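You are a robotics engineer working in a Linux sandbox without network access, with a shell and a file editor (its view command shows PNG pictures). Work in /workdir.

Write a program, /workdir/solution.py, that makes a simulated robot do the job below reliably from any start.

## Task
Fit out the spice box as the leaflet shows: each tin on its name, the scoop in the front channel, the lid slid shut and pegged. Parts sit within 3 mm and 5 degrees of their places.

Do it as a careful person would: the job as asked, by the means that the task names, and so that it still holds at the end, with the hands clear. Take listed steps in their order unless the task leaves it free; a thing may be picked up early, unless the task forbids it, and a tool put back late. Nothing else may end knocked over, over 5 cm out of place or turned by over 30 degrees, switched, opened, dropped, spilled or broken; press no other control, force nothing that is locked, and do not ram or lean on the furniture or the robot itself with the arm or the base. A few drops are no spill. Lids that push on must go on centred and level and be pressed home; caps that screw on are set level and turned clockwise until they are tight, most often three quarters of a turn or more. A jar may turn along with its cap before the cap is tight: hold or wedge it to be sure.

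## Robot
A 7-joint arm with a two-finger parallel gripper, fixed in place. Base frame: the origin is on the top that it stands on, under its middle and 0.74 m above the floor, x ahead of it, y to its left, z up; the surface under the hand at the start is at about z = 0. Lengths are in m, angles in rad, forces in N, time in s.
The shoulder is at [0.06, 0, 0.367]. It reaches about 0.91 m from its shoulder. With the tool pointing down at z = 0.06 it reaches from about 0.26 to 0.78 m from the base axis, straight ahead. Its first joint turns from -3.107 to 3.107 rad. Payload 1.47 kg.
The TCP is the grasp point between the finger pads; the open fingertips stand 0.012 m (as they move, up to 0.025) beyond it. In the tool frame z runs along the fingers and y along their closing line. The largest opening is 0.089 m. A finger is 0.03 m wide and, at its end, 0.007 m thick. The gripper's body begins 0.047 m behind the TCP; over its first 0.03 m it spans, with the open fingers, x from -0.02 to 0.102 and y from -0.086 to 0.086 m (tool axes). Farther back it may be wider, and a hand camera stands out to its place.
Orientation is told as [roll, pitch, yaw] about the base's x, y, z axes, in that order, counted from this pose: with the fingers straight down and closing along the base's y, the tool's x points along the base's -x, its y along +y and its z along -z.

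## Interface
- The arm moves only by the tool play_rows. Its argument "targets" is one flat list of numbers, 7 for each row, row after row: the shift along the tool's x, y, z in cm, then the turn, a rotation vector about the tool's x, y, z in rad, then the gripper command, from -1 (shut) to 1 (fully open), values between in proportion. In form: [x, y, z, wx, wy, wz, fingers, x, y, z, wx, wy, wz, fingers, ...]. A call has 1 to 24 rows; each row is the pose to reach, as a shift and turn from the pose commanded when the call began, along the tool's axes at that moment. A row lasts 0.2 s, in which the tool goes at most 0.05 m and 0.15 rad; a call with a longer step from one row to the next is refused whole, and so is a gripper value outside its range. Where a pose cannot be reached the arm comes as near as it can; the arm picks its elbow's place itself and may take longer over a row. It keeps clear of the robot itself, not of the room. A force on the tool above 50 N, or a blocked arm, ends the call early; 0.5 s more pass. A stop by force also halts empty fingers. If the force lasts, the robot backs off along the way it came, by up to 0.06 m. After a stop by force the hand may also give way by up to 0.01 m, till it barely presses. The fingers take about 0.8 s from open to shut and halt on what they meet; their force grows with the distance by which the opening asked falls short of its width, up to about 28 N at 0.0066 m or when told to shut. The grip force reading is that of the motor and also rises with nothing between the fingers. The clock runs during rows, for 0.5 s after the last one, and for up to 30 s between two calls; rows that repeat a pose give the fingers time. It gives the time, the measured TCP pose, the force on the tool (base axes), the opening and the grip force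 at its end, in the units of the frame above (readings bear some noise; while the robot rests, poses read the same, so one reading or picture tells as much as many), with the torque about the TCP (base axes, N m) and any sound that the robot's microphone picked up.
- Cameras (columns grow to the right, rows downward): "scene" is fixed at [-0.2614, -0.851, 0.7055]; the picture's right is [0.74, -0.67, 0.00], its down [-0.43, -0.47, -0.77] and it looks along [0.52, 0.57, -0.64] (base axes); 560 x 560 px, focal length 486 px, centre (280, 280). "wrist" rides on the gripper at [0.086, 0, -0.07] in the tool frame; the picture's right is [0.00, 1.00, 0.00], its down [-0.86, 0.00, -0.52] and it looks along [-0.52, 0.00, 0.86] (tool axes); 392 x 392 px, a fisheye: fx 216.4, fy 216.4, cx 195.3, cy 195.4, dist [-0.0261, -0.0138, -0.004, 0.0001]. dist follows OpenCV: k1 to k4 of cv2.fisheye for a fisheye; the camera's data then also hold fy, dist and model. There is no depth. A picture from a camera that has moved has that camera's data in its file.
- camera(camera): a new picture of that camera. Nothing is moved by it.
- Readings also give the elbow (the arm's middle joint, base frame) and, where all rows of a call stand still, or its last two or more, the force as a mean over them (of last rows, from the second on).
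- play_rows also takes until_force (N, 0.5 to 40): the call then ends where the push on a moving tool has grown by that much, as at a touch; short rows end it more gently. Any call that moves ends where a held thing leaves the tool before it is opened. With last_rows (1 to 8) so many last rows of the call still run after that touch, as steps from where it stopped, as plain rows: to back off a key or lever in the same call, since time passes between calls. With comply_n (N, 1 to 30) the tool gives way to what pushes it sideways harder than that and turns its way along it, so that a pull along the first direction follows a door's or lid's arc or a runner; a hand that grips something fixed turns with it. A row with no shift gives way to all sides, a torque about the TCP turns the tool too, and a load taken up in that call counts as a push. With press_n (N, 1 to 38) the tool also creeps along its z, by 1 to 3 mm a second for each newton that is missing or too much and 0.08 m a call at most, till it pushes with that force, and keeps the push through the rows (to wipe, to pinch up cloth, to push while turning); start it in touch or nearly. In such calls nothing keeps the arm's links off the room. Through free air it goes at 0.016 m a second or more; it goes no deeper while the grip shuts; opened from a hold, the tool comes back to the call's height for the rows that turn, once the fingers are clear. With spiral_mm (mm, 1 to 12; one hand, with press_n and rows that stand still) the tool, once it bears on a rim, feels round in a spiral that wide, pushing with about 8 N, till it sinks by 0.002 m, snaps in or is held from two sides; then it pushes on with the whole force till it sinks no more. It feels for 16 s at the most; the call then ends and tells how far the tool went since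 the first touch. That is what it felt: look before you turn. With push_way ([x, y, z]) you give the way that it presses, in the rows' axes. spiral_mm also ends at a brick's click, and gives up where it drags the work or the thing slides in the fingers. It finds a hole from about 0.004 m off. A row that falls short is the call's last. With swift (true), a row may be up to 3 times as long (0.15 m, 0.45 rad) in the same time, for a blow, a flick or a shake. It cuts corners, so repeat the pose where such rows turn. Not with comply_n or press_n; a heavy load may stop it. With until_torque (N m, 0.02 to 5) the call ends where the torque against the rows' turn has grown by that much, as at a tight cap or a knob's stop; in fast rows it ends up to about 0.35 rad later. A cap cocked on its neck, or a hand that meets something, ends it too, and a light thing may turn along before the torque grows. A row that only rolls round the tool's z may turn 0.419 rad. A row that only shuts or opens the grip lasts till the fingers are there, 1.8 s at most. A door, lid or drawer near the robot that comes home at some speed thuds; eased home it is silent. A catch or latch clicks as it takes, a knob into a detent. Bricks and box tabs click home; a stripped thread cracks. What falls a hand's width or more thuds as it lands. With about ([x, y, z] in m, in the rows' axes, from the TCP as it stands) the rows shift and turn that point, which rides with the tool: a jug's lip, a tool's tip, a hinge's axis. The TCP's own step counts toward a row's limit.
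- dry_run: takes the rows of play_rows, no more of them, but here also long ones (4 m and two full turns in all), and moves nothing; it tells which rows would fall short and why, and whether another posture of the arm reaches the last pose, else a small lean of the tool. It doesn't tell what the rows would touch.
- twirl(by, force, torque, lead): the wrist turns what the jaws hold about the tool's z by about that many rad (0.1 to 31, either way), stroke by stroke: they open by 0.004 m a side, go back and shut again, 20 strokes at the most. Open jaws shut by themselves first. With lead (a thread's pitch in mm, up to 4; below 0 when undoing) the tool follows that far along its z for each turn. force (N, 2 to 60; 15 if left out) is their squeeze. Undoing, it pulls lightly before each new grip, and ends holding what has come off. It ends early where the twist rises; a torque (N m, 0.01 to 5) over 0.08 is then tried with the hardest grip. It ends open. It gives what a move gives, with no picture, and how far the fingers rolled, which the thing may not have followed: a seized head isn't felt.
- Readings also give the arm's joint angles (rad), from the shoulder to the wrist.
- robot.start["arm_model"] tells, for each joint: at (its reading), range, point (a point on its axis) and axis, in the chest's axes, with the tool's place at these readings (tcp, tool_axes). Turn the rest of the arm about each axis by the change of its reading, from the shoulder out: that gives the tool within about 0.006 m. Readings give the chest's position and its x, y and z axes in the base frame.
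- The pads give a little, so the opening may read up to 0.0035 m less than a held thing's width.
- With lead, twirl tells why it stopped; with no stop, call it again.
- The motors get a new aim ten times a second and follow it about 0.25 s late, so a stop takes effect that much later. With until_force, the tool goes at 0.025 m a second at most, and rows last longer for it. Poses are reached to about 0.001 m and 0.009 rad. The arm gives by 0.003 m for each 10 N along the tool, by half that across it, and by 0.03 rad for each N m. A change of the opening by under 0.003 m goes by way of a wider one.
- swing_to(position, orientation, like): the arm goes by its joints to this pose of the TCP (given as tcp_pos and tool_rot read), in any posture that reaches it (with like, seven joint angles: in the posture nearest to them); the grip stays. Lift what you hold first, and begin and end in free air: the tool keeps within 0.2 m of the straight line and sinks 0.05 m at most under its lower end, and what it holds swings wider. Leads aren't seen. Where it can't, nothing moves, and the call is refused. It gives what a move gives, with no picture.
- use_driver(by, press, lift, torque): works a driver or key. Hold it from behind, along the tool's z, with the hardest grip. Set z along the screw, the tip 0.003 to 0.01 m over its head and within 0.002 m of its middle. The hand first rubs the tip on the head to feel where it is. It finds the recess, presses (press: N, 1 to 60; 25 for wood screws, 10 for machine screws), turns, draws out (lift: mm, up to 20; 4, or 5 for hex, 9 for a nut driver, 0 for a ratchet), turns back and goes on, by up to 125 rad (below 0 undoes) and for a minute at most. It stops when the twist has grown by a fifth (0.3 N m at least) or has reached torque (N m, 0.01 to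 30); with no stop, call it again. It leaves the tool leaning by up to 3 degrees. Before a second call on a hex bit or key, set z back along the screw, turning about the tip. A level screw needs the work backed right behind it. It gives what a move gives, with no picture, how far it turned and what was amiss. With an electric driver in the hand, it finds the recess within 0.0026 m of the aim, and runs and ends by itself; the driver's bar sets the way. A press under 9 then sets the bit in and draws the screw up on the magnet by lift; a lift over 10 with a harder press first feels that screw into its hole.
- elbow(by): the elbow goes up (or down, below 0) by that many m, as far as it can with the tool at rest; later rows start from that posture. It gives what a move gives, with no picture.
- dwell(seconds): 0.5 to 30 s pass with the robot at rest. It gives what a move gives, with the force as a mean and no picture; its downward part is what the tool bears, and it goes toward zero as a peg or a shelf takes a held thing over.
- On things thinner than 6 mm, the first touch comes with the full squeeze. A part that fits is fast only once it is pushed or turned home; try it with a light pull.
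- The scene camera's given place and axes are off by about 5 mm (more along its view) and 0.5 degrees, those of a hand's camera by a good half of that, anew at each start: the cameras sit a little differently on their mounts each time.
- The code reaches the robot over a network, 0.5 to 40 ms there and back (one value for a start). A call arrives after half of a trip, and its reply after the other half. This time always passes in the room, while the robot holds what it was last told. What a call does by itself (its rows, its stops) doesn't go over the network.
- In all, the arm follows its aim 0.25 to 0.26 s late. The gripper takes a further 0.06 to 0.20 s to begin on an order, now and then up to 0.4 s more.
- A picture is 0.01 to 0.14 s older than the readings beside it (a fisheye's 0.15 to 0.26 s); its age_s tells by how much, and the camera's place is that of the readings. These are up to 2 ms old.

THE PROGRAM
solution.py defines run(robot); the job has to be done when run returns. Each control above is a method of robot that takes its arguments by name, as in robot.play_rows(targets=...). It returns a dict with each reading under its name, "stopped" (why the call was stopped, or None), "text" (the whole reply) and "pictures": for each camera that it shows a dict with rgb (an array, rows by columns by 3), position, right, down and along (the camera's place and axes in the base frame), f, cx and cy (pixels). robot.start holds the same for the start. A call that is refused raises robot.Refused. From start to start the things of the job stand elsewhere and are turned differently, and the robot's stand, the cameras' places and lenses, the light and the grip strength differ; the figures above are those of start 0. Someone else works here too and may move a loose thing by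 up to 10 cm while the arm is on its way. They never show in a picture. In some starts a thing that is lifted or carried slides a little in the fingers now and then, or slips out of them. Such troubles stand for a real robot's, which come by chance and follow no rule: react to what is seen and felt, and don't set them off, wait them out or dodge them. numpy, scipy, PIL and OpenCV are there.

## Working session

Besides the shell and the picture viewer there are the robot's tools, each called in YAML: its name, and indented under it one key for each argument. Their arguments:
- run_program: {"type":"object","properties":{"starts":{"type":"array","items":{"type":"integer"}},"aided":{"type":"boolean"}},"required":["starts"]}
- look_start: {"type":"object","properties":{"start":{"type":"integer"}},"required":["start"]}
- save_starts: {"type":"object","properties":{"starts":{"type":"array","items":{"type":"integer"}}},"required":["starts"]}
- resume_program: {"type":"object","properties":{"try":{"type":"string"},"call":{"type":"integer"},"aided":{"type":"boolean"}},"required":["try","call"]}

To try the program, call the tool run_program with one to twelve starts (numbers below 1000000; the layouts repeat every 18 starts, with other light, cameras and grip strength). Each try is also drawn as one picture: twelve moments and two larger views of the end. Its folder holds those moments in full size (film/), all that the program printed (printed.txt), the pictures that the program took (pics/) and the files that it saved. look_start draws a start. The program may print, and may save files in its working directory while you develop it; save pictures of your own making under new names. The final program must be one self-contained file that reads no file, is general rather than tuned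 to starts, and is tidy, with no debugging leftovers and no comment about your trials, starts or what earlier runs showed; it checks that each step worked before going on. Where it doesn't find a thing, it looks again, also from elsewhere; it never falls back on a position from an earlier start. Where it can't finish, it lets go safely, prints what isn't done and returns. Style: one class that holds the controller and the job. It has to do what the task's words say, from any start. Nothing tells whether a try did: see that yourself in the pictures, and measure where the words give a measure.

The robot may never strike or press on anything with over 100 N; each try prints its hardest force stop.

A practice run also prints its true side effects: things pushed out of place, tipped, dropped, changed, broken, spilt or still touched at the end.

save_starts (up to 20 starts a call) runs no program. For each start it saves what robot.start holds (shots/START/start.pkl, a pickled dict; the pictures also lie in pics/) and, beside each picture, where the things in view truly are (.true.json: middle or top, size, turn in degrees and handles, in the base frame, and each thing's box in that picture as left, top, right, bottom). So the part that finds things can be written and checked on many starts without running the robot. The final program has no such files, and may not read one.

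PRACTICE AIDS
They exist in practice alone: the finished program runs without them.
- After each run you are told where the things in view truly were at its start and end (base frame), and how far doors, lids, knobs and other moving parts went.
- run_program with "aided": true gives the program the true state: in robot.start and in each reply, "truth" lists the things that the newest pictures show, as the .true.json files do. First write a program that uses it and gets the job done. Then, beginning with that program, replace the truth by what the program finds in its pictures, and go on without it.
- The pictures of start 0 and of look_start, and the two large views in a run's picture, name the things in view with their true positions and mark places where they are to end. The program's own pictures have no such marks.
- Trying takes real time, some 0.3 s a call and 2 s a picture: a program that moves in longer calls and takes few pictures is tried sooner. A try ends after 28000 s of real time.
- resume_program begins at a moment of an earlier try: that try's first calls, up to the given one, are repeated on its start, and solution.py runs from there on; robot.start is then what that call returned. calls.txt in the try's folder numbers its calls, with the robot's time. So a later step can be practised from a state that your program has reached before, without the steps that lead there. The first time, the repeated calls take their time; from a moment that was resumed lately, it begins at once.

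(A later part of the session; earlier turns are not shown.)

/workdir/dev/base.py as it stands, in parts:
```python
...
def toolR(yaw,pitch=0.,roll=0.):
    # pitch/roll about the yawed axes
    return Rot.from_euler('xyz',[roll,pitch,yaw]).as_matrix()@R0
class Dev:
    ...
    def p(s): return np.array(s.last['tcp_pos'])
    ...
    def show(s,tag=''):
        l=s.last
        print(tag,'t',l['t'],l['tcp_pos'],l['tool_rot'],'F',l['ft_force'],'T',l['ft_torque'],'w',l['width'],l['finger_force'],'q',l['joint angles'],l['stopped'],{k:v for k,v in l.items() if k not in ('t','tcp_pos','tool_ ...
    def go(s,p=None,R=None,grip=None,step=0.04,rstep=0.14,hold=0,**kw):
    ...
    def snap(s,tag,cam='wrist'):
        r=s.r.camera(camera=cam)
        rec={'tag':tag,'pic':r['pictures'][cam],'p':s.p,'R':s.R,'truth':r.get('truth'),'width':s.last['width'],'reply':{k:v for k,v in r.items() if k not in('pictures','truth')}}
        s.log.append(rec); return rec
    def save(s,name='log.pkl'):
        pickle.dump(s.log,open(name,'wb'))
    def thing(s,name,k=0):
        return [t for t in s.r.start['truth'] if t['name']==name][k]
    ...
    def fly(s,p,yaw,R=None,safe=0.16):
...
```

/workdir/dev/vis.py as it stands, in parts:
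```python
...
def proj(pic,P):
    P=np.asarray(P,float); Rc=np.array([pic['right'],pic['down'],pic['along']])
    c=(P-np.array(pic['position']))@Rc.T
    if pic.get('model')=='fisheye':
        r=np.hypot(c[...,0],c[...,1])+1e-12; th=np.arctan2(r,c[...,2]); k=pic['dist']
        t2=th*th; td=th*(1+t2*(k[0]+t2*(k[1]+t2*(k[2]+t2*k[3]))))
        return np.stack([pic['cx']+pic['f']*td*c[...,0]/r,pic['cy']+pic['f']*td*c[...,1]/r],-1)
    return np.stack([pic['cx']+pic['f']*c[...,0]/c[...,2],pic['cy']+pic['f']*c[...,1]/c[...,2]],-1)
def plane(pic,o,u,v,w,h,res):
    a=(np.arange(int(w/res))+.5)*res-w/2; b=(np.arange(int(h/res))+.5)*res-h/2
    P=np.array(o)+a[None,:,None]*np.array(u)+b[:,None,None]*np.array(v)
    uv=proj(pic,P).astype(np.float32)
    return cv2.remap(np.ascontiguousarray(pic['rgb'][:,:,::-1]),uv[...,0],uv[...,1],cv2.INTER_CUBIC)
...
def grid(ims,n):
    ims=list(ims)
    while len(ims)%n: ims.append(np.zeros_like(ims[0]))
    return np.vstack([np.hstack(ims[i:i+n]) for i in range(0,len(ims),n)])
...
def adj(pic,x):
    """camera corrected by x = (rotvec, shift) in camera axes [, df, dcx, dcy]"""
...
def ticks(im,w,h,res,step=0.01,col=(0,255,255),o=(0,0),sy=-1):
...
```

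View /workdir/v/a.png

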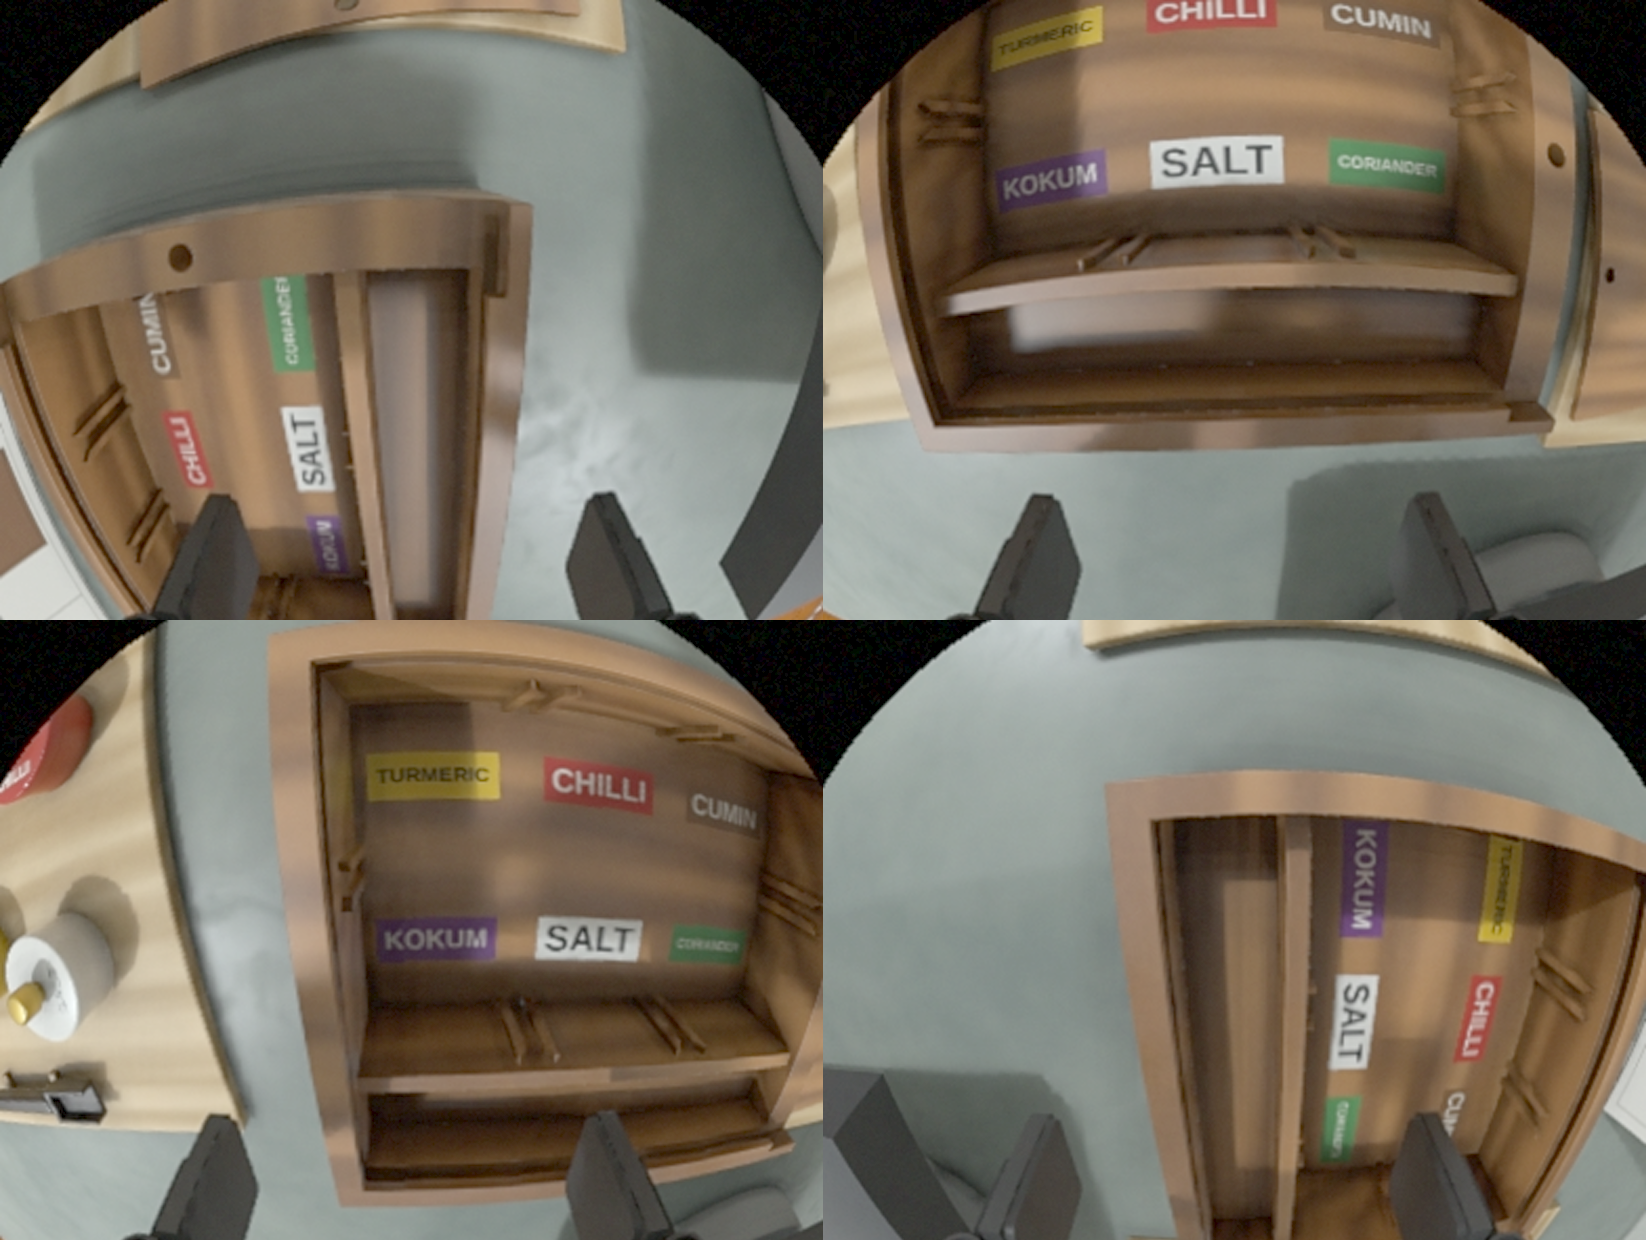

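View /workdir/v/b.png

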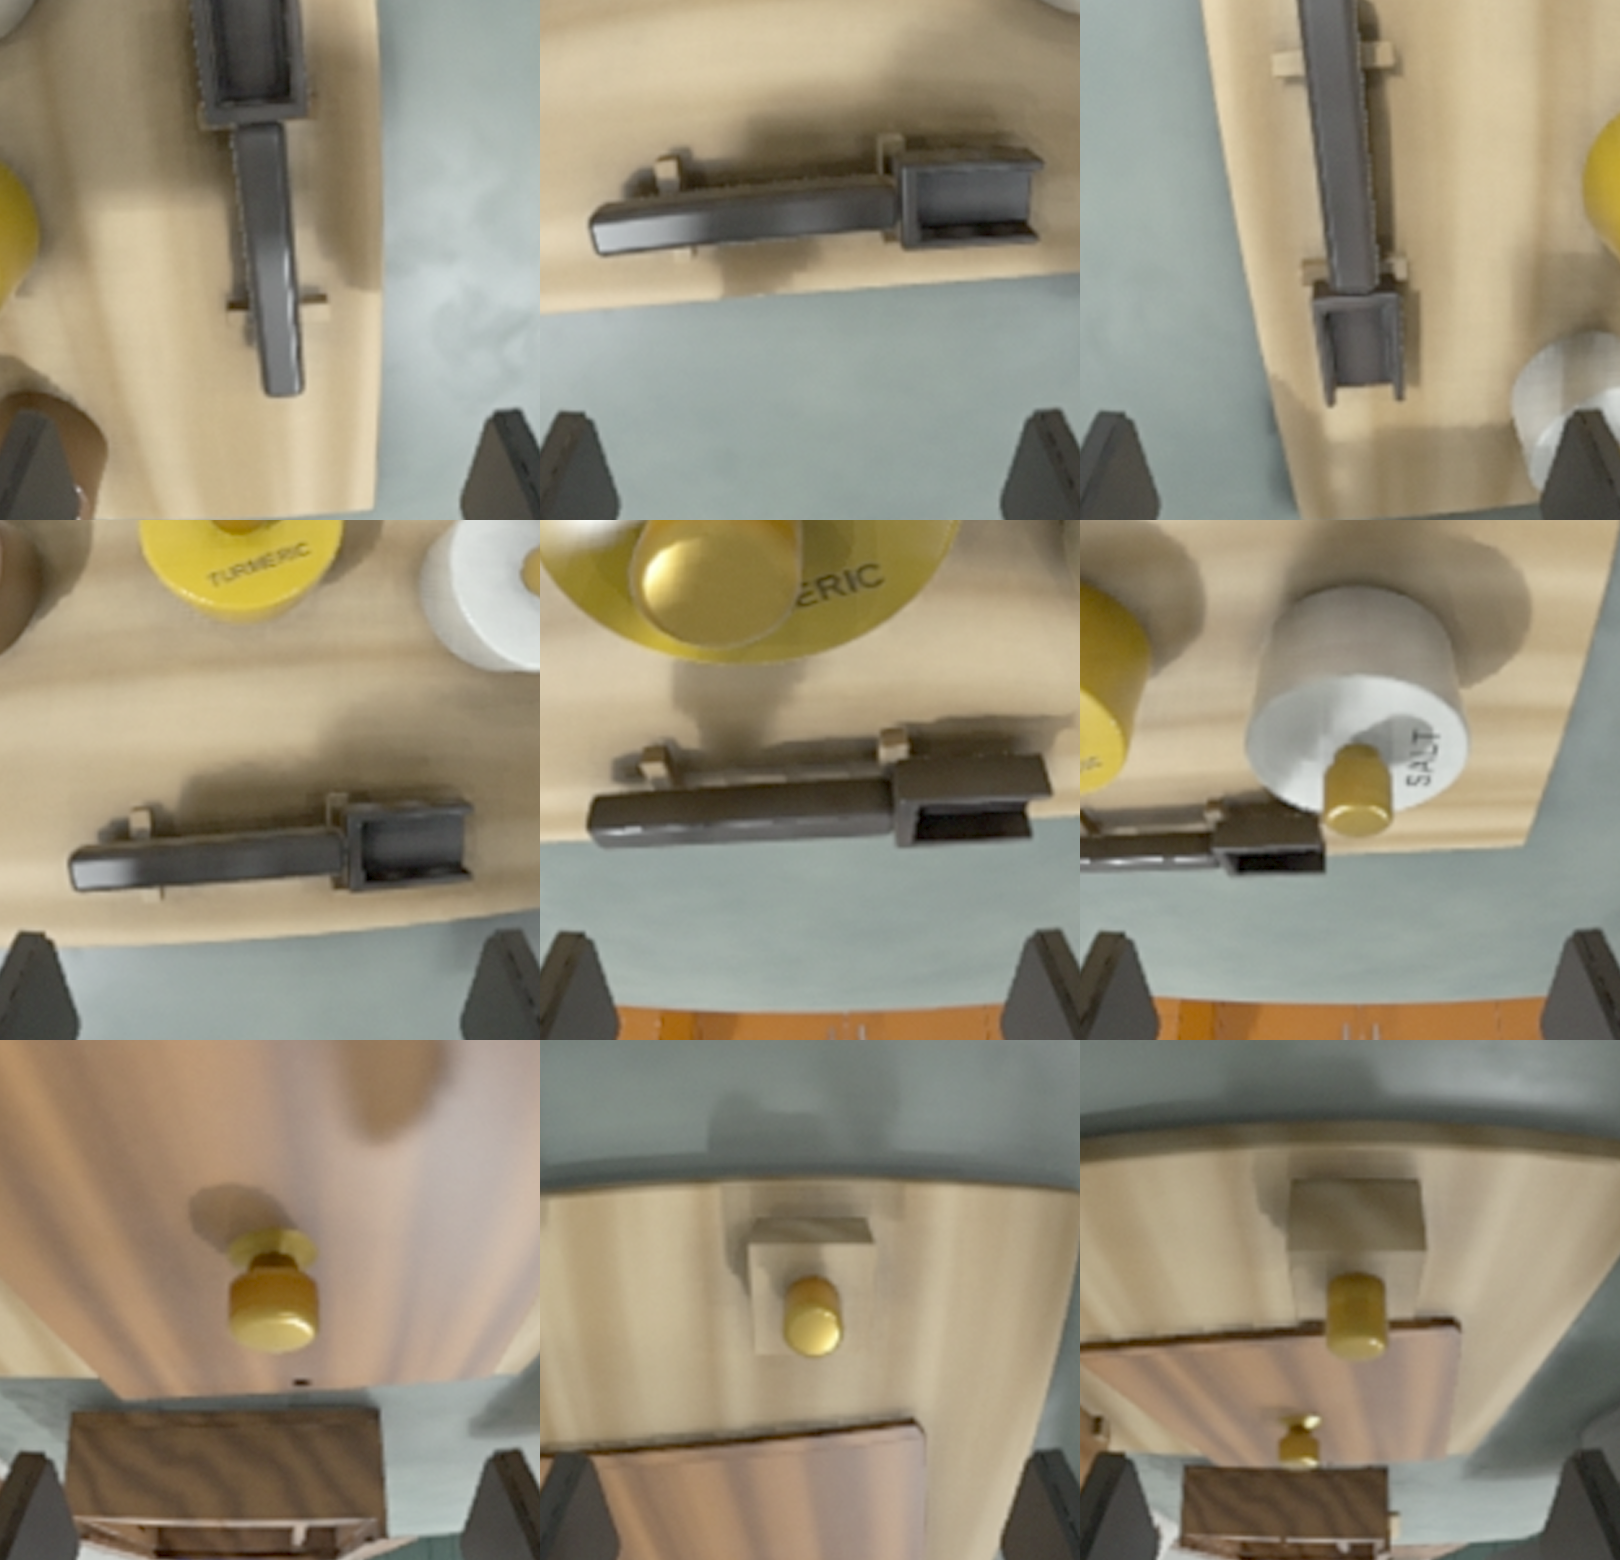

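```bash
cd /workdir; cat > dev/geo.py <<'EOF'
import sys; sys.path.insert(0,'/workdir/dev')
from vis import *
from scipy.optimize import least_squares
from scipy.ndimage import map_coordinates, gaussian_filter1d
def hit(o,P,lo,hi):
    d=P-o; d=np.where(np.abs(d)<1e-9,1e-9,d)
    t1=(np.array(lo)-o)/d; t2=(np.array(hi)-o)/d
    a=np.minimum(t1,t2).max(-1); b=np.maximum(t1,t2).min(-1)
    return (a<b)&(b>0)&(a<0.995)
def handfree(v,pic,P):
    o=(pic['position']-v['p'])@v['R']; Q=(P-v['p'])@v['R']; w=v['width']/2
    uv=proj(pic,P)
    ok=(uv.min(-1)>6)&(uv.max(-1)<385)&(np.hypot(*(uv-195.5).T)<212)
    for lo,hi in (([-.02,w-.004,-.06],[.02,w+.02,.02]),([-.02,-w-.02,-.06],[.02,-w+.004,.02]),([-.03,-.09,-.2],[.03,.09,-.03])): ok&=~hit(o,Q,lo,hi)
    return ok
def measure(pic,A,B,r,pol=None):
    """A,B: (n,3) ends of edge pieces; returns offset px, normal, mid, strength"""
    img=pic['rgb'].astype('f4')
    t=np.linspace(0,1,9)[None,:,None]; uv=proj(pic,A[:,None]*(1-t)+B[:,None]*t)
    d=uv[:,-1]-uv[:,0]; n=np.stack([-d[:,1],d[:,0]],-1)/np.linalg.norm(d,axis=1)[:,None]
    s=np.arange(-r-1.5,r+1.51,0.25)
    S=(uv[:,:,None]+n[:,None,None]*s[None,None,:,None]).astype('f4').reshape(-1,len(s),2)
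    pr=cv2.remap(img,S[...,0],S[...,1],cv2.INTER_CUBIC).reshape(len(A),9,len(s),3).mean(1)
    g=np.linalg.norm(gaussian_filter1d(pr,2.4,axis=1,order=1),axis=2)[:,6:-6]; s=s[6:-6]
    k=g.argmax(1); ok=(k>0)&(k<len(s)-1); k=np.clip(k,1,len(s)-2); i=np.arange(len(A))
    a,b,c=g[i,k-1],g[i,k],g[i,k+1]
    off=s[k]+0.125*(a-c)/(a-2*b+c-1e-9)
    return uv[:,4]+n*off[:,None],n,np.where(ok,b*4,0)
def pieces(segs,step=0.012):
    A=[];B=[];I=[]
    for j,(a,b,n) in enumerate(segs):
        a=np.array(a,float);b=np.array(b,float)
        for k in range(n): A.append(a+(b-a)*k/n);B.append(a+(b-a)*(k+1)/n);I.append(j)
    return np.array(A)/1000,np.array(B)/1000,np.array(I)
def place(P,pose):
    c,s=np.cos(pose[2]),np.sin(pose[2])
    return P@np.array([[c,s,0],[-s,c,0],[0,0,1]])+[pose[0],pose[1],0]
def fit(V,model,G,free,pose,cal,occ=None,fcal=6,rs=(4,3,2,2,1.5),fpose=True,verbose=True):
    G=dict(G); cal=np.array(cal,float); pose=np.array(pose,float)
    for r in rs:
        A,B,I=pieces(model(G)); A=place(A,pose);B=place(B,pose); M=[]
        for v in V:
            pic=adj(v['pic'],cal); uv,n,st=measure(pic,A,B,r)
            ok=(st>2)&handfree(v,pic,A)&handfree(v,pic,B)
            if occ:
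                inv=lambda P:(P-[pose[0],pose[1],0])@Rot.from_euler('z',pose[2]).as_matrix()
                for lo,hi in occ(G):
                    for P in(A,B): ok&=~hit(inv(pic['position']),inv(P),np.array(lo)/1000,np.array(hi)/1000)
            M.append((uv[ok],n[ok],ok))
        def f(x):
            g=dict(G); g.update(zip(free,x[12:])); a,b,_=pieces(model(g)); P=place((a+b)/2,x[9:12])
            res=[((proj(adj(v['pic'],x[:9]),P[ok])-uv)*n).sum(1) for v,(uv,n,ok) in zip(V,M)]
            return np.r_[np.concatenate(res),(x[:9]-cal)*np.where(np.arange(9)<fcal,0.01,1e5),(x[9:12]-pose)*(0.01 if fpose else 1e5),(x[12:]-[G[k] for k in free])*0.01]
        s=least_squares(f,np.r_[cal,pose,[G[k] for k in free]],loss='cauchy',f_scale=0.3,x_scale='jac')
        cal=s.x[:9]; pose=s.x[9:12]; G.update(zip(free,s.x[12:]))
    res=s.fun[:-12-len(free)]; II=np.concatenate([I[m[2]] for m in M]); VV=np.concatenate([np.full(m[2].sum(),i) for i,m in enumerate(M)])
    if verbose:
        print('cal',np.round(cal,4),'pose',np.round(pose[:2],4),np.degrees(pose[2]).round(2),'n',len(res),'mad',np.median(np.abs(res)).round(3))
        print({k:round(G[k],2) for k in free})
        print('per edge',[(int(j),int((II==j).sum()),float(np.median(np.abs(res[II==j])).round(2))) for j in np.unique(II)])
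        print('per view',[float(np.median(np.abs(res[VV==j])).round(2)) for j in np.unique(VV)])
    return G,pose,cal
EOF
cat > dev/g1.py <<'EOF'
from geo import *
L=pickle.load(open('runs/006_start9/log.pkl','rb'))
V=[l for l in L if l['tag'] in('box','close')]
G=dict(lx=-3.5,ly=17,px=57,py=57,lw=21,lh=8.3,lz=10.2,hx=95.5,hy=80.5,ix=-85.5,iy=71,rz=69,wx=79.5,wz=58,p0=-37,p1=-42,pz=54,hx2=95.5)
def model(g):
    S=[]
    for i in(-1,0,1):
        for j in(-.5,.5):
            if (i,j)==(1,.5): continue
            x=g['lx']+i*g['px'];y=g['ly']+j*g['py'];w=g['lw'];h=g['lh'];z=g['lz']
            S+=[((x-w+2,y+s*h,z),(x+w-2,y+s*h,z),3) for s in(-1,1)]+[((x+s*w,y-h+2,z),(x+s*w,y+h-2,z),1) for s in(-1,1)]
    z=g['rz']
    S+=[((-90,s*g['hy'],z),(90,s*g['hy'],z),12) for s in(-1,1)]+[((-g['hx'],-75,z),(-g['hx'],75,z),10)]
    S+=[((-80,s*g['iy'],z),(75,s*g['iy'],z),12) for s in(-1,1)]+[((g['ix'],-66,z),(g['ix'],66,z),10)]
    S+=[((g['wx'],-66,g['wz']),(g['wx'],66,g['wz']),10),((g['hx'],-70,g['wz']),(g['hx'],70,g['wz']),10)]
    S+=[((-80,g[k],g['pz']),(75,g[k],g['pz']),10) for k in('p0','p1')]
    return S
def occ(g): return [((-95,72,0),(95,80,68)),((-95,-80,0),(95,-72,68)),((-95,-80,0),(-87,80,68)),((80,-80,0),(95,80,57)),((-87,-41.5,0),(80,-37.5,53))]
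G,pose,cal=fit(V,model,G,[],[0.313,0.196,np.radians(-88)],np.zeros(9),occ,rs=(7,5,3))
free=[k for k in G if k not in('rz','hx2')]
G,pose,cal=fit(V,model,G,free,pose,cal,occ,rs=(2.5,2,1.5))
fit(V,model,G,free,pose,cal,occ,fcal=9,rs=(1.5,))
pickle.dump((G,pose,cal),open('dev/g9.pkl','wb'))
EOF
PYTHONPATH=dev python3 dev/g1.py
```

```text
Traceback (most recent call last):
  File "/workdir/dev/g1.py", line 1, in <module>
    from geo import *
  File "/workdir/dev/geo.py", line 2, in <module>
    from vis import *
  File "/workdir/dev/vis.py", line 1, in <module>
    import numpy as np, cv2, pickle
ModuleNotFoundError: No module named 'cv2'
```

```bash
cd /workdir; echo $PYTHONPATH; python3 dev/g1.py
```

```text
cal [ 0.0037 -0.0002  0.0045  0.     -0.0014 -0.0006 -0.      0.     -0.    ] pose [0.3119 0.195 ] -88.31 n 2762 mad 0.368
{}
per edge [(0, 59, 0.79), (1, 51, 0.2), (2, 12, 2.01), (3, 14, 0.22), (4, 65, 0.31), (5, 61, 0.18), (6, 21, 0.25), (7, 21, 0.38), (8, 72, 0.67), (9, 72, 0.2), (10, 24, 0.13), (11, 24, 0.32), (12, 60, 0.59), (13, 37, 0.19), (14, 9, 0.49), (15, 8, 1.24), (16, 70, 0.93), (17, 70, 0.18), (18, 24, 0.35), (19, 17, 0.24), (20, 201, 0.63), (21, 187, 0.22), (22, 151, 0.55), (23, 227, 0.19), (24, 221, 0.83), (25, 183, 0.69), (26, 200, 0.19), (27, 169, 0.2), (28, 225, 0.24), (29, 207, 1.13)]
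per view [0.44, 0.36, 0.3, 0.35, 0.45, 0.32, 0.47, 0.51, 0.42, 0.4, 0.35, 0.32, 0.28, 0.33, 0.28, 0.31, 0.51, 0.46, 0.32, 0.42, 0.36, 0.38, 0.22, 0.65]
cal [ 0.0053 -0.001   0.0052  0.0001 -0.0009 -0.001  -0.      0.      0.    ] pose [0.3121 0.1948] -88.31 n 2842 mad 0.161
{'lx': np.float64(-3.44), 'ly': np.float64(17.14), 'px': np.float64(56.97), 'py': np.float64(56.95), 'lw': np.float64(20.96), 'lh': np.float64(8.01), 'lz': np.float64(10.71), 'hx': np.float64(95.48), 'hy': np.float64(80.43), 'ix': np.float64(-86.62), 'iy': np.float64(71.62), 'wx': np.float64(79.47), 'wz': np.float64(58.11), 'p0': np.float64(-37.46), 'p1': np.float64(-43.29), 'pz': np.float64(54.34)}
per edge [(0, 54, 0.2), (1, 68, 0.18), (2, 11, 0.24), (3, 23, 0.19), (4, 65, 0.16), (5, 61, 0.14), (6, 20, 0.14), (7, 21, 0.12), (8, 72, 0.13), (9, 72, 0.16), (10, 24, 0.23), (11, 24, 0.14), (12, 70, 0.13), (13, 63, 0.16), (14, 21, 0.18), (15, 23, 0.14), (16, 64, 0.48), (17, 70, 0.18), (18, 24, 0.13), (19, 21, 0.22), (20, 201, 0.17), (21, 187, 0.2), (22, 153, 0.16), (23, 220, 0.13), (24, 205, 0.23), (25, 180, 0.13), (26, 201, 0.16), (27, 179, 0.16), (28, 225, 0.1), (29, 220, 0.17)]
per view [0.16, 0.23, 0.12, 0.12, 0.13, 0.12, 0.14, 0.18, 0.24, 0.16, 0.13, 0.11, 0.1, 0.12, 0.2, 0.23, 0.2, 0.2, 0.14, 0.24, 0.25, 0.16, 0.22, 0.15]
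cal [ 1.600e-03  2.600e-03  5.500e-03  2.000e-04 -8.000e-04 -1.000e-03
 -4.300e-03  7.784e-01  8.637e-01] pose [0.3121 0.1948] -88.31 n 2839 mad 0.16
{'lx': np.float64(-3.44), 'ly': np.float64(17.14), 'px': np.float64(56.98), 'py': np.float64(56.96), 'lw': np.float64(20.97), 'lh': np.float64(8.02), 'lz': np.float64(10.72), 'hx': np.float64(95.49), 'hy': np.float64(80.44), 'ix': np.float64(-86.64), 'iy': np.float64(71.63), 'wx': np.float64(79.5), 'wz': np.float64(58.13), 'p0': np.float64(-37.47), 'p1': np.float64(-43.3), 'pz': np.float64(54.35)}
per edge [(0, 54, 0.2), (1, 68, 0.18), (2, 11, 0.2), (3, 23, 0.17), (4, 65, 0.16), (5, 61, 0.12), (6, 20, 0.13), (7, 21, 0.13), (8, 72, 0.13), (9, 72, 0.14), (10, 24, 0.21), (11, 24, 0.13), (12, 70, 0.13), (13, 63, 0.15), (14, 21, 0.16), (15, 23, 0.16), (16, 63, 0.48), (17, 70, 0.17), (18, 24, 0.13), (19, 20, 0.22), (20, 201, 0.17), (21, 187, 0.2), (22, 153, 0.17), (23, 220, 0.13), (24, 205, 0.22), (25, 180, 0.14), (26, 201, 0.16), (27, 179, 0.16), (28, 225, 0.09), (29, 219, 0.17)]
per view [0.16, 0.21, 0.13, 0.12, 0.17, 0.13, 0.13, 0.21, 0.22, 0.17, 0.13, 0.11, 0.1, 0.12, 0.19, 0.22, 0.2, 0.2, 0.11, 0.19, 0.18, 0.15, 0.2, 0.14]
```

```bash
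cd /workdir; cat > dev/o2.py <<'EOF'
from geo import *
L=pickle.load(open('runs/006_start9/log.pkl','rb'))
G,pose,cal=pickle.load(open('dev/g9.pkl','rb'))
C=np.array([*pose[:2],0]); X=np.array([np.cos(pose[2]),np.sin(pose[2]),0]); Y=np.array([-X[1],X[0],0]); Z=np.array([0,0,1.])
res=0.00024; w,h=0.2,0.08
P=lambda i:adj(L[i]['pic'],cal)
ims=[]
def add(i,o,u,g=0.5): ims.append(ticks(gam(plane(P(i),o+Z*0.04,u,-Z,w,h,res),g),w,h,res,o=(0,0.04)))
add(25,C+Y*-0.0375,X); add(25,C+Y*-0.0715,X)
add(26,C+X*-0.0865,Y); add(29,C+X*0.0795,Y)
add(3,C+X*0.0795,Y); add(1,C+X*-0.0865,Y)
add(47,np.array([0.4125,-0.097,0]),np.array([0,-1,0]),.7); add(45,np.array([0.4125,-0.097,0]),np.array([0,-1,0]),.7)
add(47,np.array([0.4725,-0.028,0]),np.array([0,-1,0]),.7); add(34,np.array([0.23,0.477,0]),np.array([0.087,-1,0]),.6)
cv2.imwrite('v/a.png',grid(ims,2))
EOF
python3 dev/o2.py
```

```text
(no output)
```

View /workdir/v/a.png

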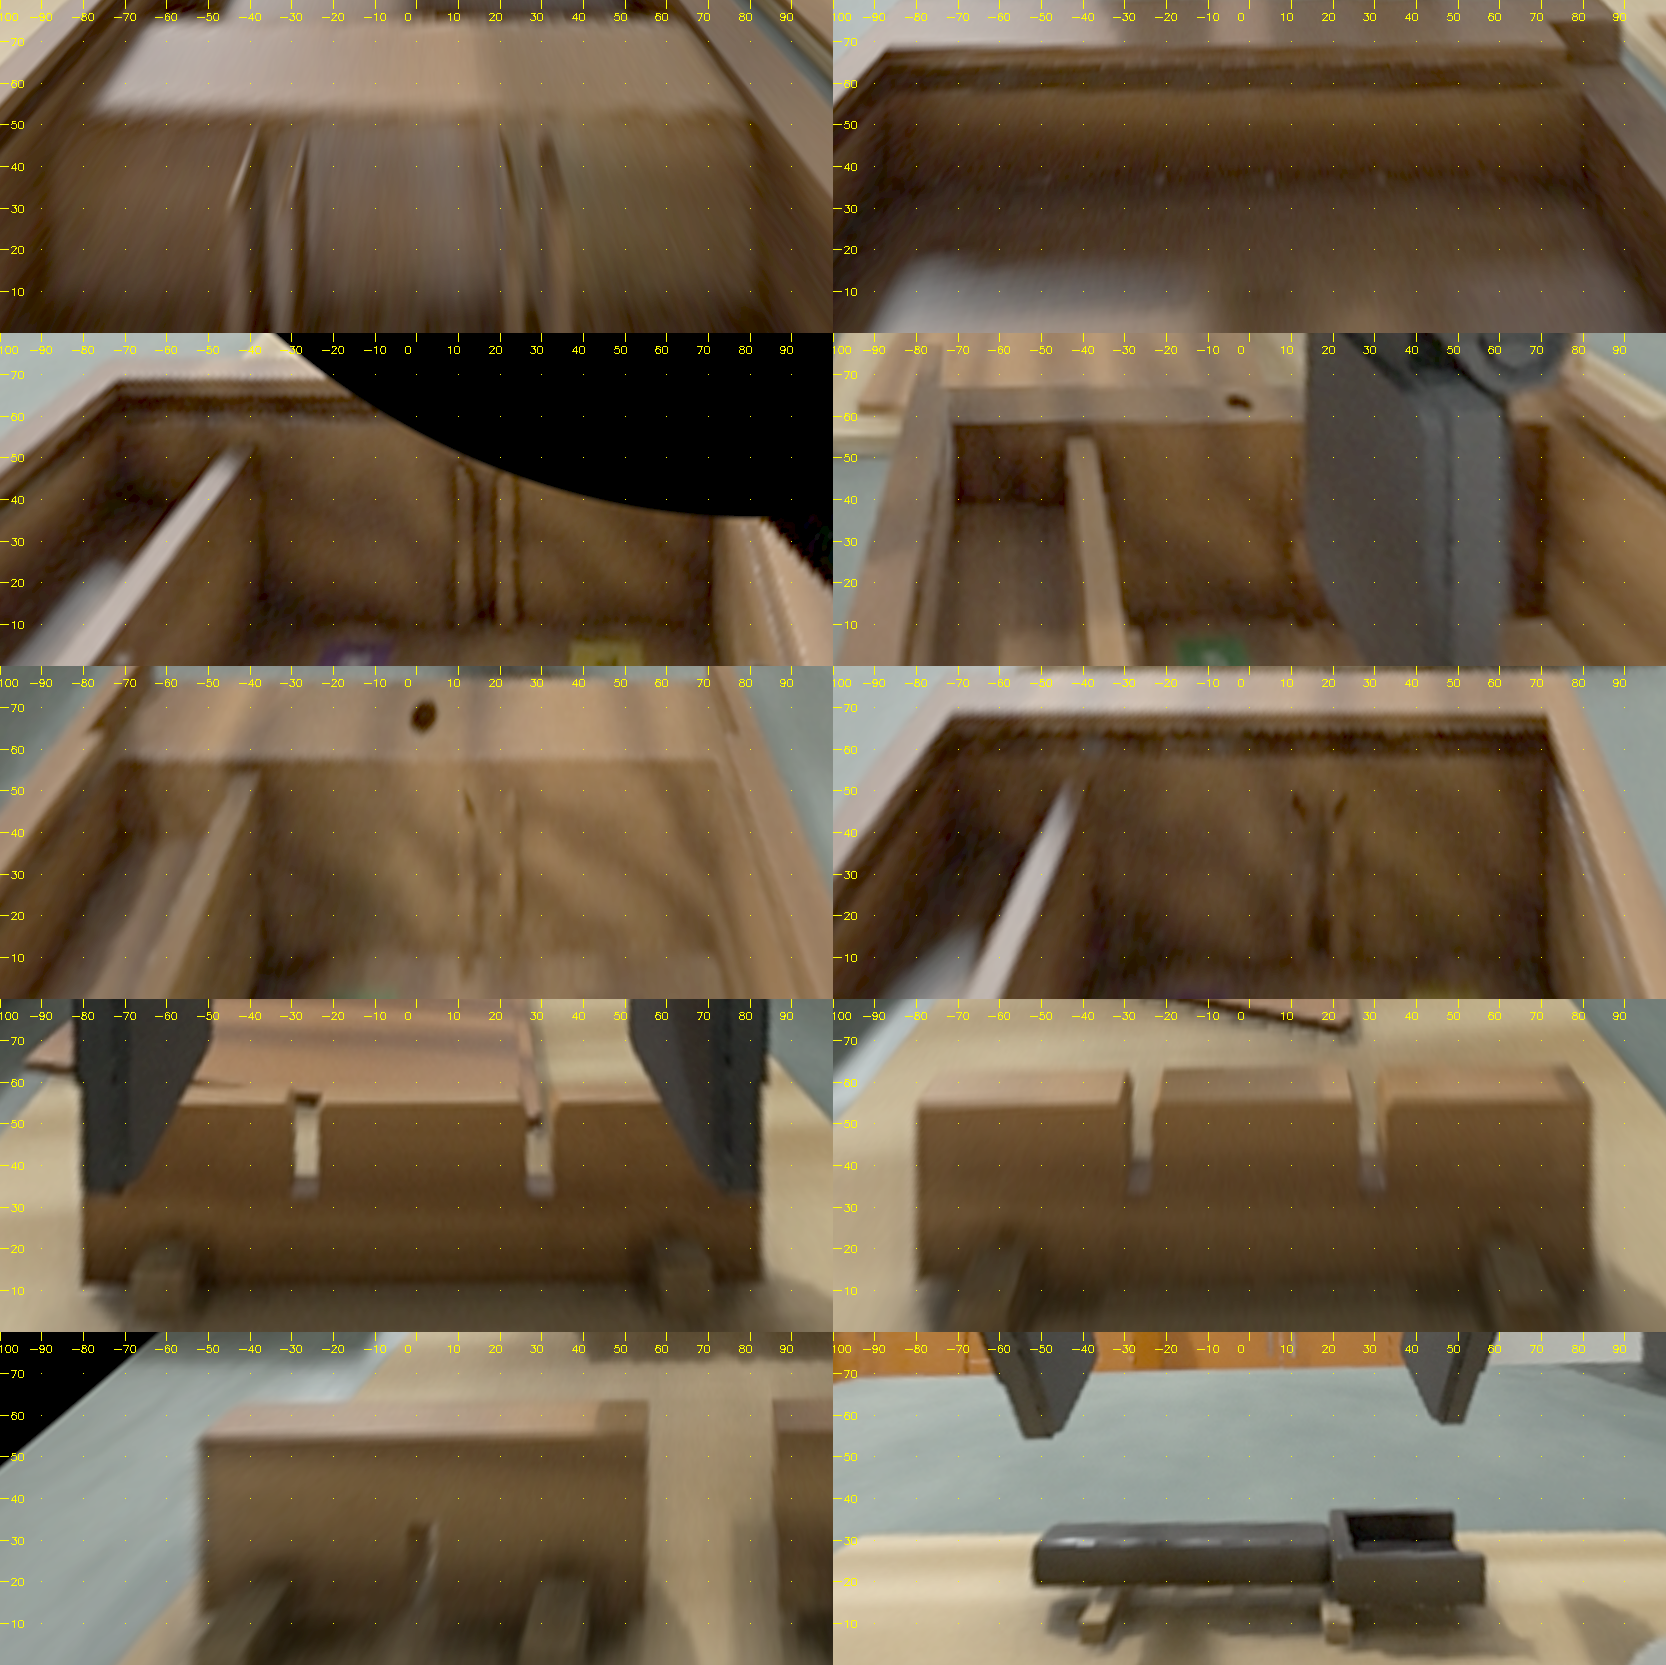

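```bash
cd /workdir; cat > dev/o3.py <<'EOF'
from geo import *
L5=pickle.load(open('runs/005_start0/log.pkl','rb'))
L=pickle.load(open('runs/006_start9/log.pkl','rb'))
G,pose,cal=pickle.load(open('dev/g9.pkl','rb'))
c0=np.load('dev/cal0.npy'); c0[4]+=0.0043*0.517; c0[5]-=0.0043*0.856
Z=np.array([0,0,1.]); X=np.array([1.,0,0]); Y=np.array([0,1.,0])
res=0.00024; w,h=0.13,0.09; ims=[]
for l in [l for l in L5 if l['tag'].startswith('gw')][:3]:
    R=l['R']; ims.append(ticks(gam(plane(adj(l['pic'],c0),l['p']+R[:,0]*0.015,R[:,1],R[:,2],w,h,res),0.5),w,h,res))
P=lambda i:adj(L[i]['pic'],cal)
def add(i,o,u,v,g=0.7,oo=(0,0)): ims.append(ticks(gam(plane(P(i),np.array(o),np.array(u),np.array(v),w,h,res),g),w,h,res,o=oo))
u=np.array([0.087,-0.996,0]); v=np.array([-0.996,-0.087,0])
add(31,[0.223,0.4758,0.028],u,v); add(32,[0.223,0.4758,0.028],u,v)
add(35,[0.298,0.411,0.04],-Y,-Z,oo=(0,0.04))
add(36,[0.298,0.411,0.04],-Y,-X); add(40,[0.289,-0.0555,0.03],X,-Z,oo=(0,0.03)); add(43,[0.264,-0.2085,0.03],X,-Z,oo=(0,0.03))
a=np.radians(97); u=np.array([np.cos(a),np.sin(a),0]); v=np.array([u[1],-u[0],0]); c=np.array([0.289,-0.0555,0.016])
add(39,c+u*0.06,u,v,oo=(0.06,0)); add(39,c-u*0.06-v*0.05,u,v,oo=(-0.06,0.05))
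C=np.array([*pose[:2],0]); Xb=np.array([np.cos(pose[2]),np.sin(pose[2]),0]); Yb=np.array([-Xb[1],Xb[0],0])
add(23,C+Xb*0.06+Yb*-0.04+Z*0.058,Xb,-Yb,oo=(0.06,-0.04))
cv2.imwrite('v/a.png',grid(ims,3))
EOF
python3 dev/o3.py
```

```text
(no output)
```

View /workdir/v/a.png

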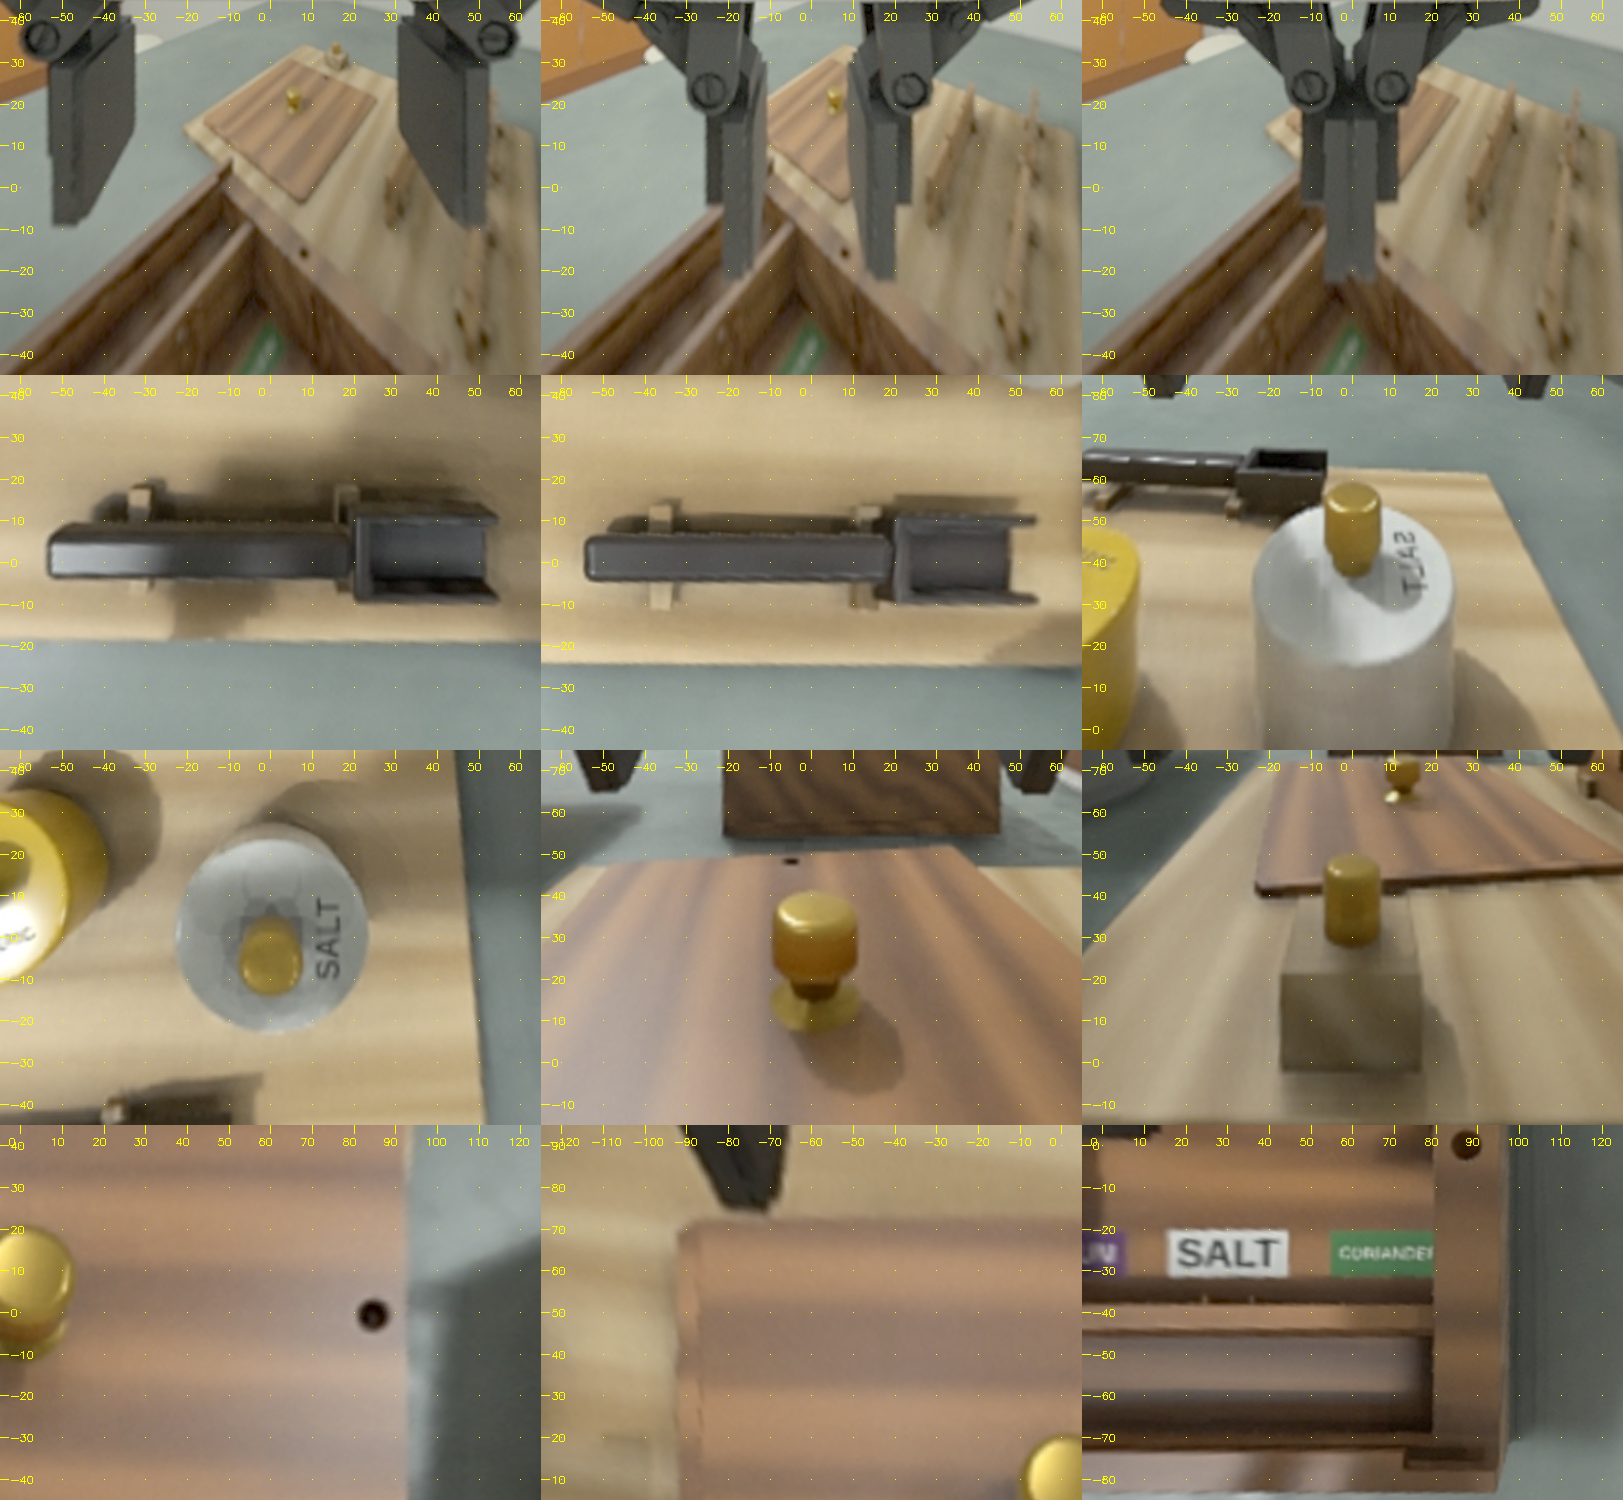

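```bash
cd /workdir; cat > dev/g2.py <<'EOF'
from geo import *
L=pickle.load(open('runs/006_start9/log.pkl','rb'))
G,pose,cal=pickle.load(open('dev/g9.pkl','rb'))
V=[l for l in L if l['tag']=='div']
def model(g):
    l=g['l'];t=g['t'];z=g['z']
    return [((-l+4,s*t,z),(l-4,s*t,z),12) for s in(-1,1)]+[((s*l,-1.5,z),(s*l,1.5,z),1) for s in(-1,1)]+[((s*l,u*t,20),(s*l,u*t,50),3) for s in(-1,1) for u in(-1,1)]
occ=lambda g:[((-g['l']+.2,-2.3,0),(g['l']-.2,2.3,53.8))]
for l,p in((82.5,[0.4095,-0.0985]),(54,[0.4695,-0.0295]),(54,[0.4695,-0.1695])):
    g,ps,_=fit(V,model,dict(l=l,t=2.5,z=54),['l','t','z'],[*p,-np.pi/2],cal,occ,fcal=0,rs=(2.5,2,1.5))
V=[l for l in L if l['tag'] in('sliding lid','div','lid peg')]
def model(g):
    l=g['l'];t=g['t'];z=g['z']
    return [((-l+8,s*t,z),(l-4,s*t,z),12) for s in(-1,1)]+[((l,-t+6,z),(l,t-6,z),10),((-l,-t+6,z-2),(-l,t-6,z-2),10)]
fit(V,model,dict(l=93,t=75,z=15.5),['l','t','z'],[0.2895,-0.0555,np.radians(97)],cal,None,fcal=0,rs=(3,2,1.5))
EOF
python3 dev/g2.py | grep -v per
cat > dev/e5.py <<'EOF'
def run(robot):
    d=Dev(robot); rad=np.radians
    C=np.array([0.3121,0.1948,0]); ps=rad(-88.31)
    X=np.array([np.cos(ps),np.sin(ps),0]); Y=np.array([-X[1],X[0],0]); Z=np.array([0,0,1.])
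    W=lambda x,y,z:C+x*X+y*Y+z*Z
    d.go([*d.p[:2],0.36]); d.fly(W(0,0.08,0.12),ps); d.go(grip=-0.9); d.go(hold=3)
    for off in (4,7,9,11,13,15,18,22,30):
        y=0.0805+off/1000
        d.go([*d.p[:2],0.099]); d.go(W(0,y,0.099),toolR(ps),hold=1); d.go(W(0,y,0.099),toolR(ps),hold=1)
        d.go(W(0,y,0.04),toolR(ps),step=0.004,until_force=2); d.go(hold=2)
        print('off',off,((d.p-C)@Y-0.0805-d.last['width']/2).round(4),'tip depth',(0.069-(d.p[2]-0.025)).round(4),d.last['mean force'])
    d.go([*d.p[:2],0.12])
    t=d.thing('long divider')['centre']; d.fly([0.4095,-0.0985,0.12],-np.pi/2); d.go(grip=-0.5); d.go([0.4095,-0.0985,0.062],hold=2); d.snap('pre')
    d.go(grip=-1);d.go(hold=3); d.show('grip'); d.snap('grip'); d.go(d.p+[0,0,0.07],hold=4); d.show('lift'); d.snap('held'); d.last=robot.dwell(seconds=3); d.show('weigh')
    d.go(W(-0.0035,0.017,0.132),toolR(ps),hold=3); d.snap('above'); d.snap('above','scene')
    d.go(W(-0.0035,0.017,0.115),toolR(ps),hold=2); d.go(W(-0.0035,0.017,0.115),toolR(ps),hold=3);d.show('pre'); d.snap('above')
    d.go(W(-0.0035,0.017,0.058),toolR(ps),step=0.004,until_force=4); d.show('ins'); d.go(hold=3); d.show('ins'); d.snap('in')
    d.go(grip=-0.6); d.go(hold=2); d.go([*d.p[:2],0.12],hold=3); d.snap('after')
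    d.save()
EOF
cat dev/base.py dev/e5.py > solution.py
```

```text
cal [ 0.0053 -0.001   0.0052  0.0001 -0.0009 -0.001  -0.      0.      0.    ] pose [ 0.4095 -0.0985] -90.24 n 91 mad 0.154
{'l': np.float64(82.17), 't': np.float64(2.4), 'z': np.float64(54.48)}
cal [ 0.0053 -0.001   0.0052  0.0001 -0.0009 -0.001  -0.      0.      0.    ] pose [ 0.4698 -0.0288] -90.15 n 103 mad 0.185
{'l': np.float64(53.65), 't': np.float64(2.38), 'z': np.float64(54.41)}
cal [ 0.0053 -0.001   0.0052  0.0001 -0.0009 -0.001  -0.      0.      0.    ] pose [ 0.4691 -0.1689] -90.27 n 101 mad 0.2
{'l': np.float64(53.9), 't': np.float64(2.38), 'z': np.float64(54.31)}
cal [ 0.0053 -0.001   0.0052  0.0001 -0.0009 -0.001  -0.      0.      0.    ] pose [ 0.2897 -0.0558] 97.41 n 223 mad 0.178
{'l': np.float64(93.76), 't': np.float64(74.8), 'z': np.float64(14.98)}
```

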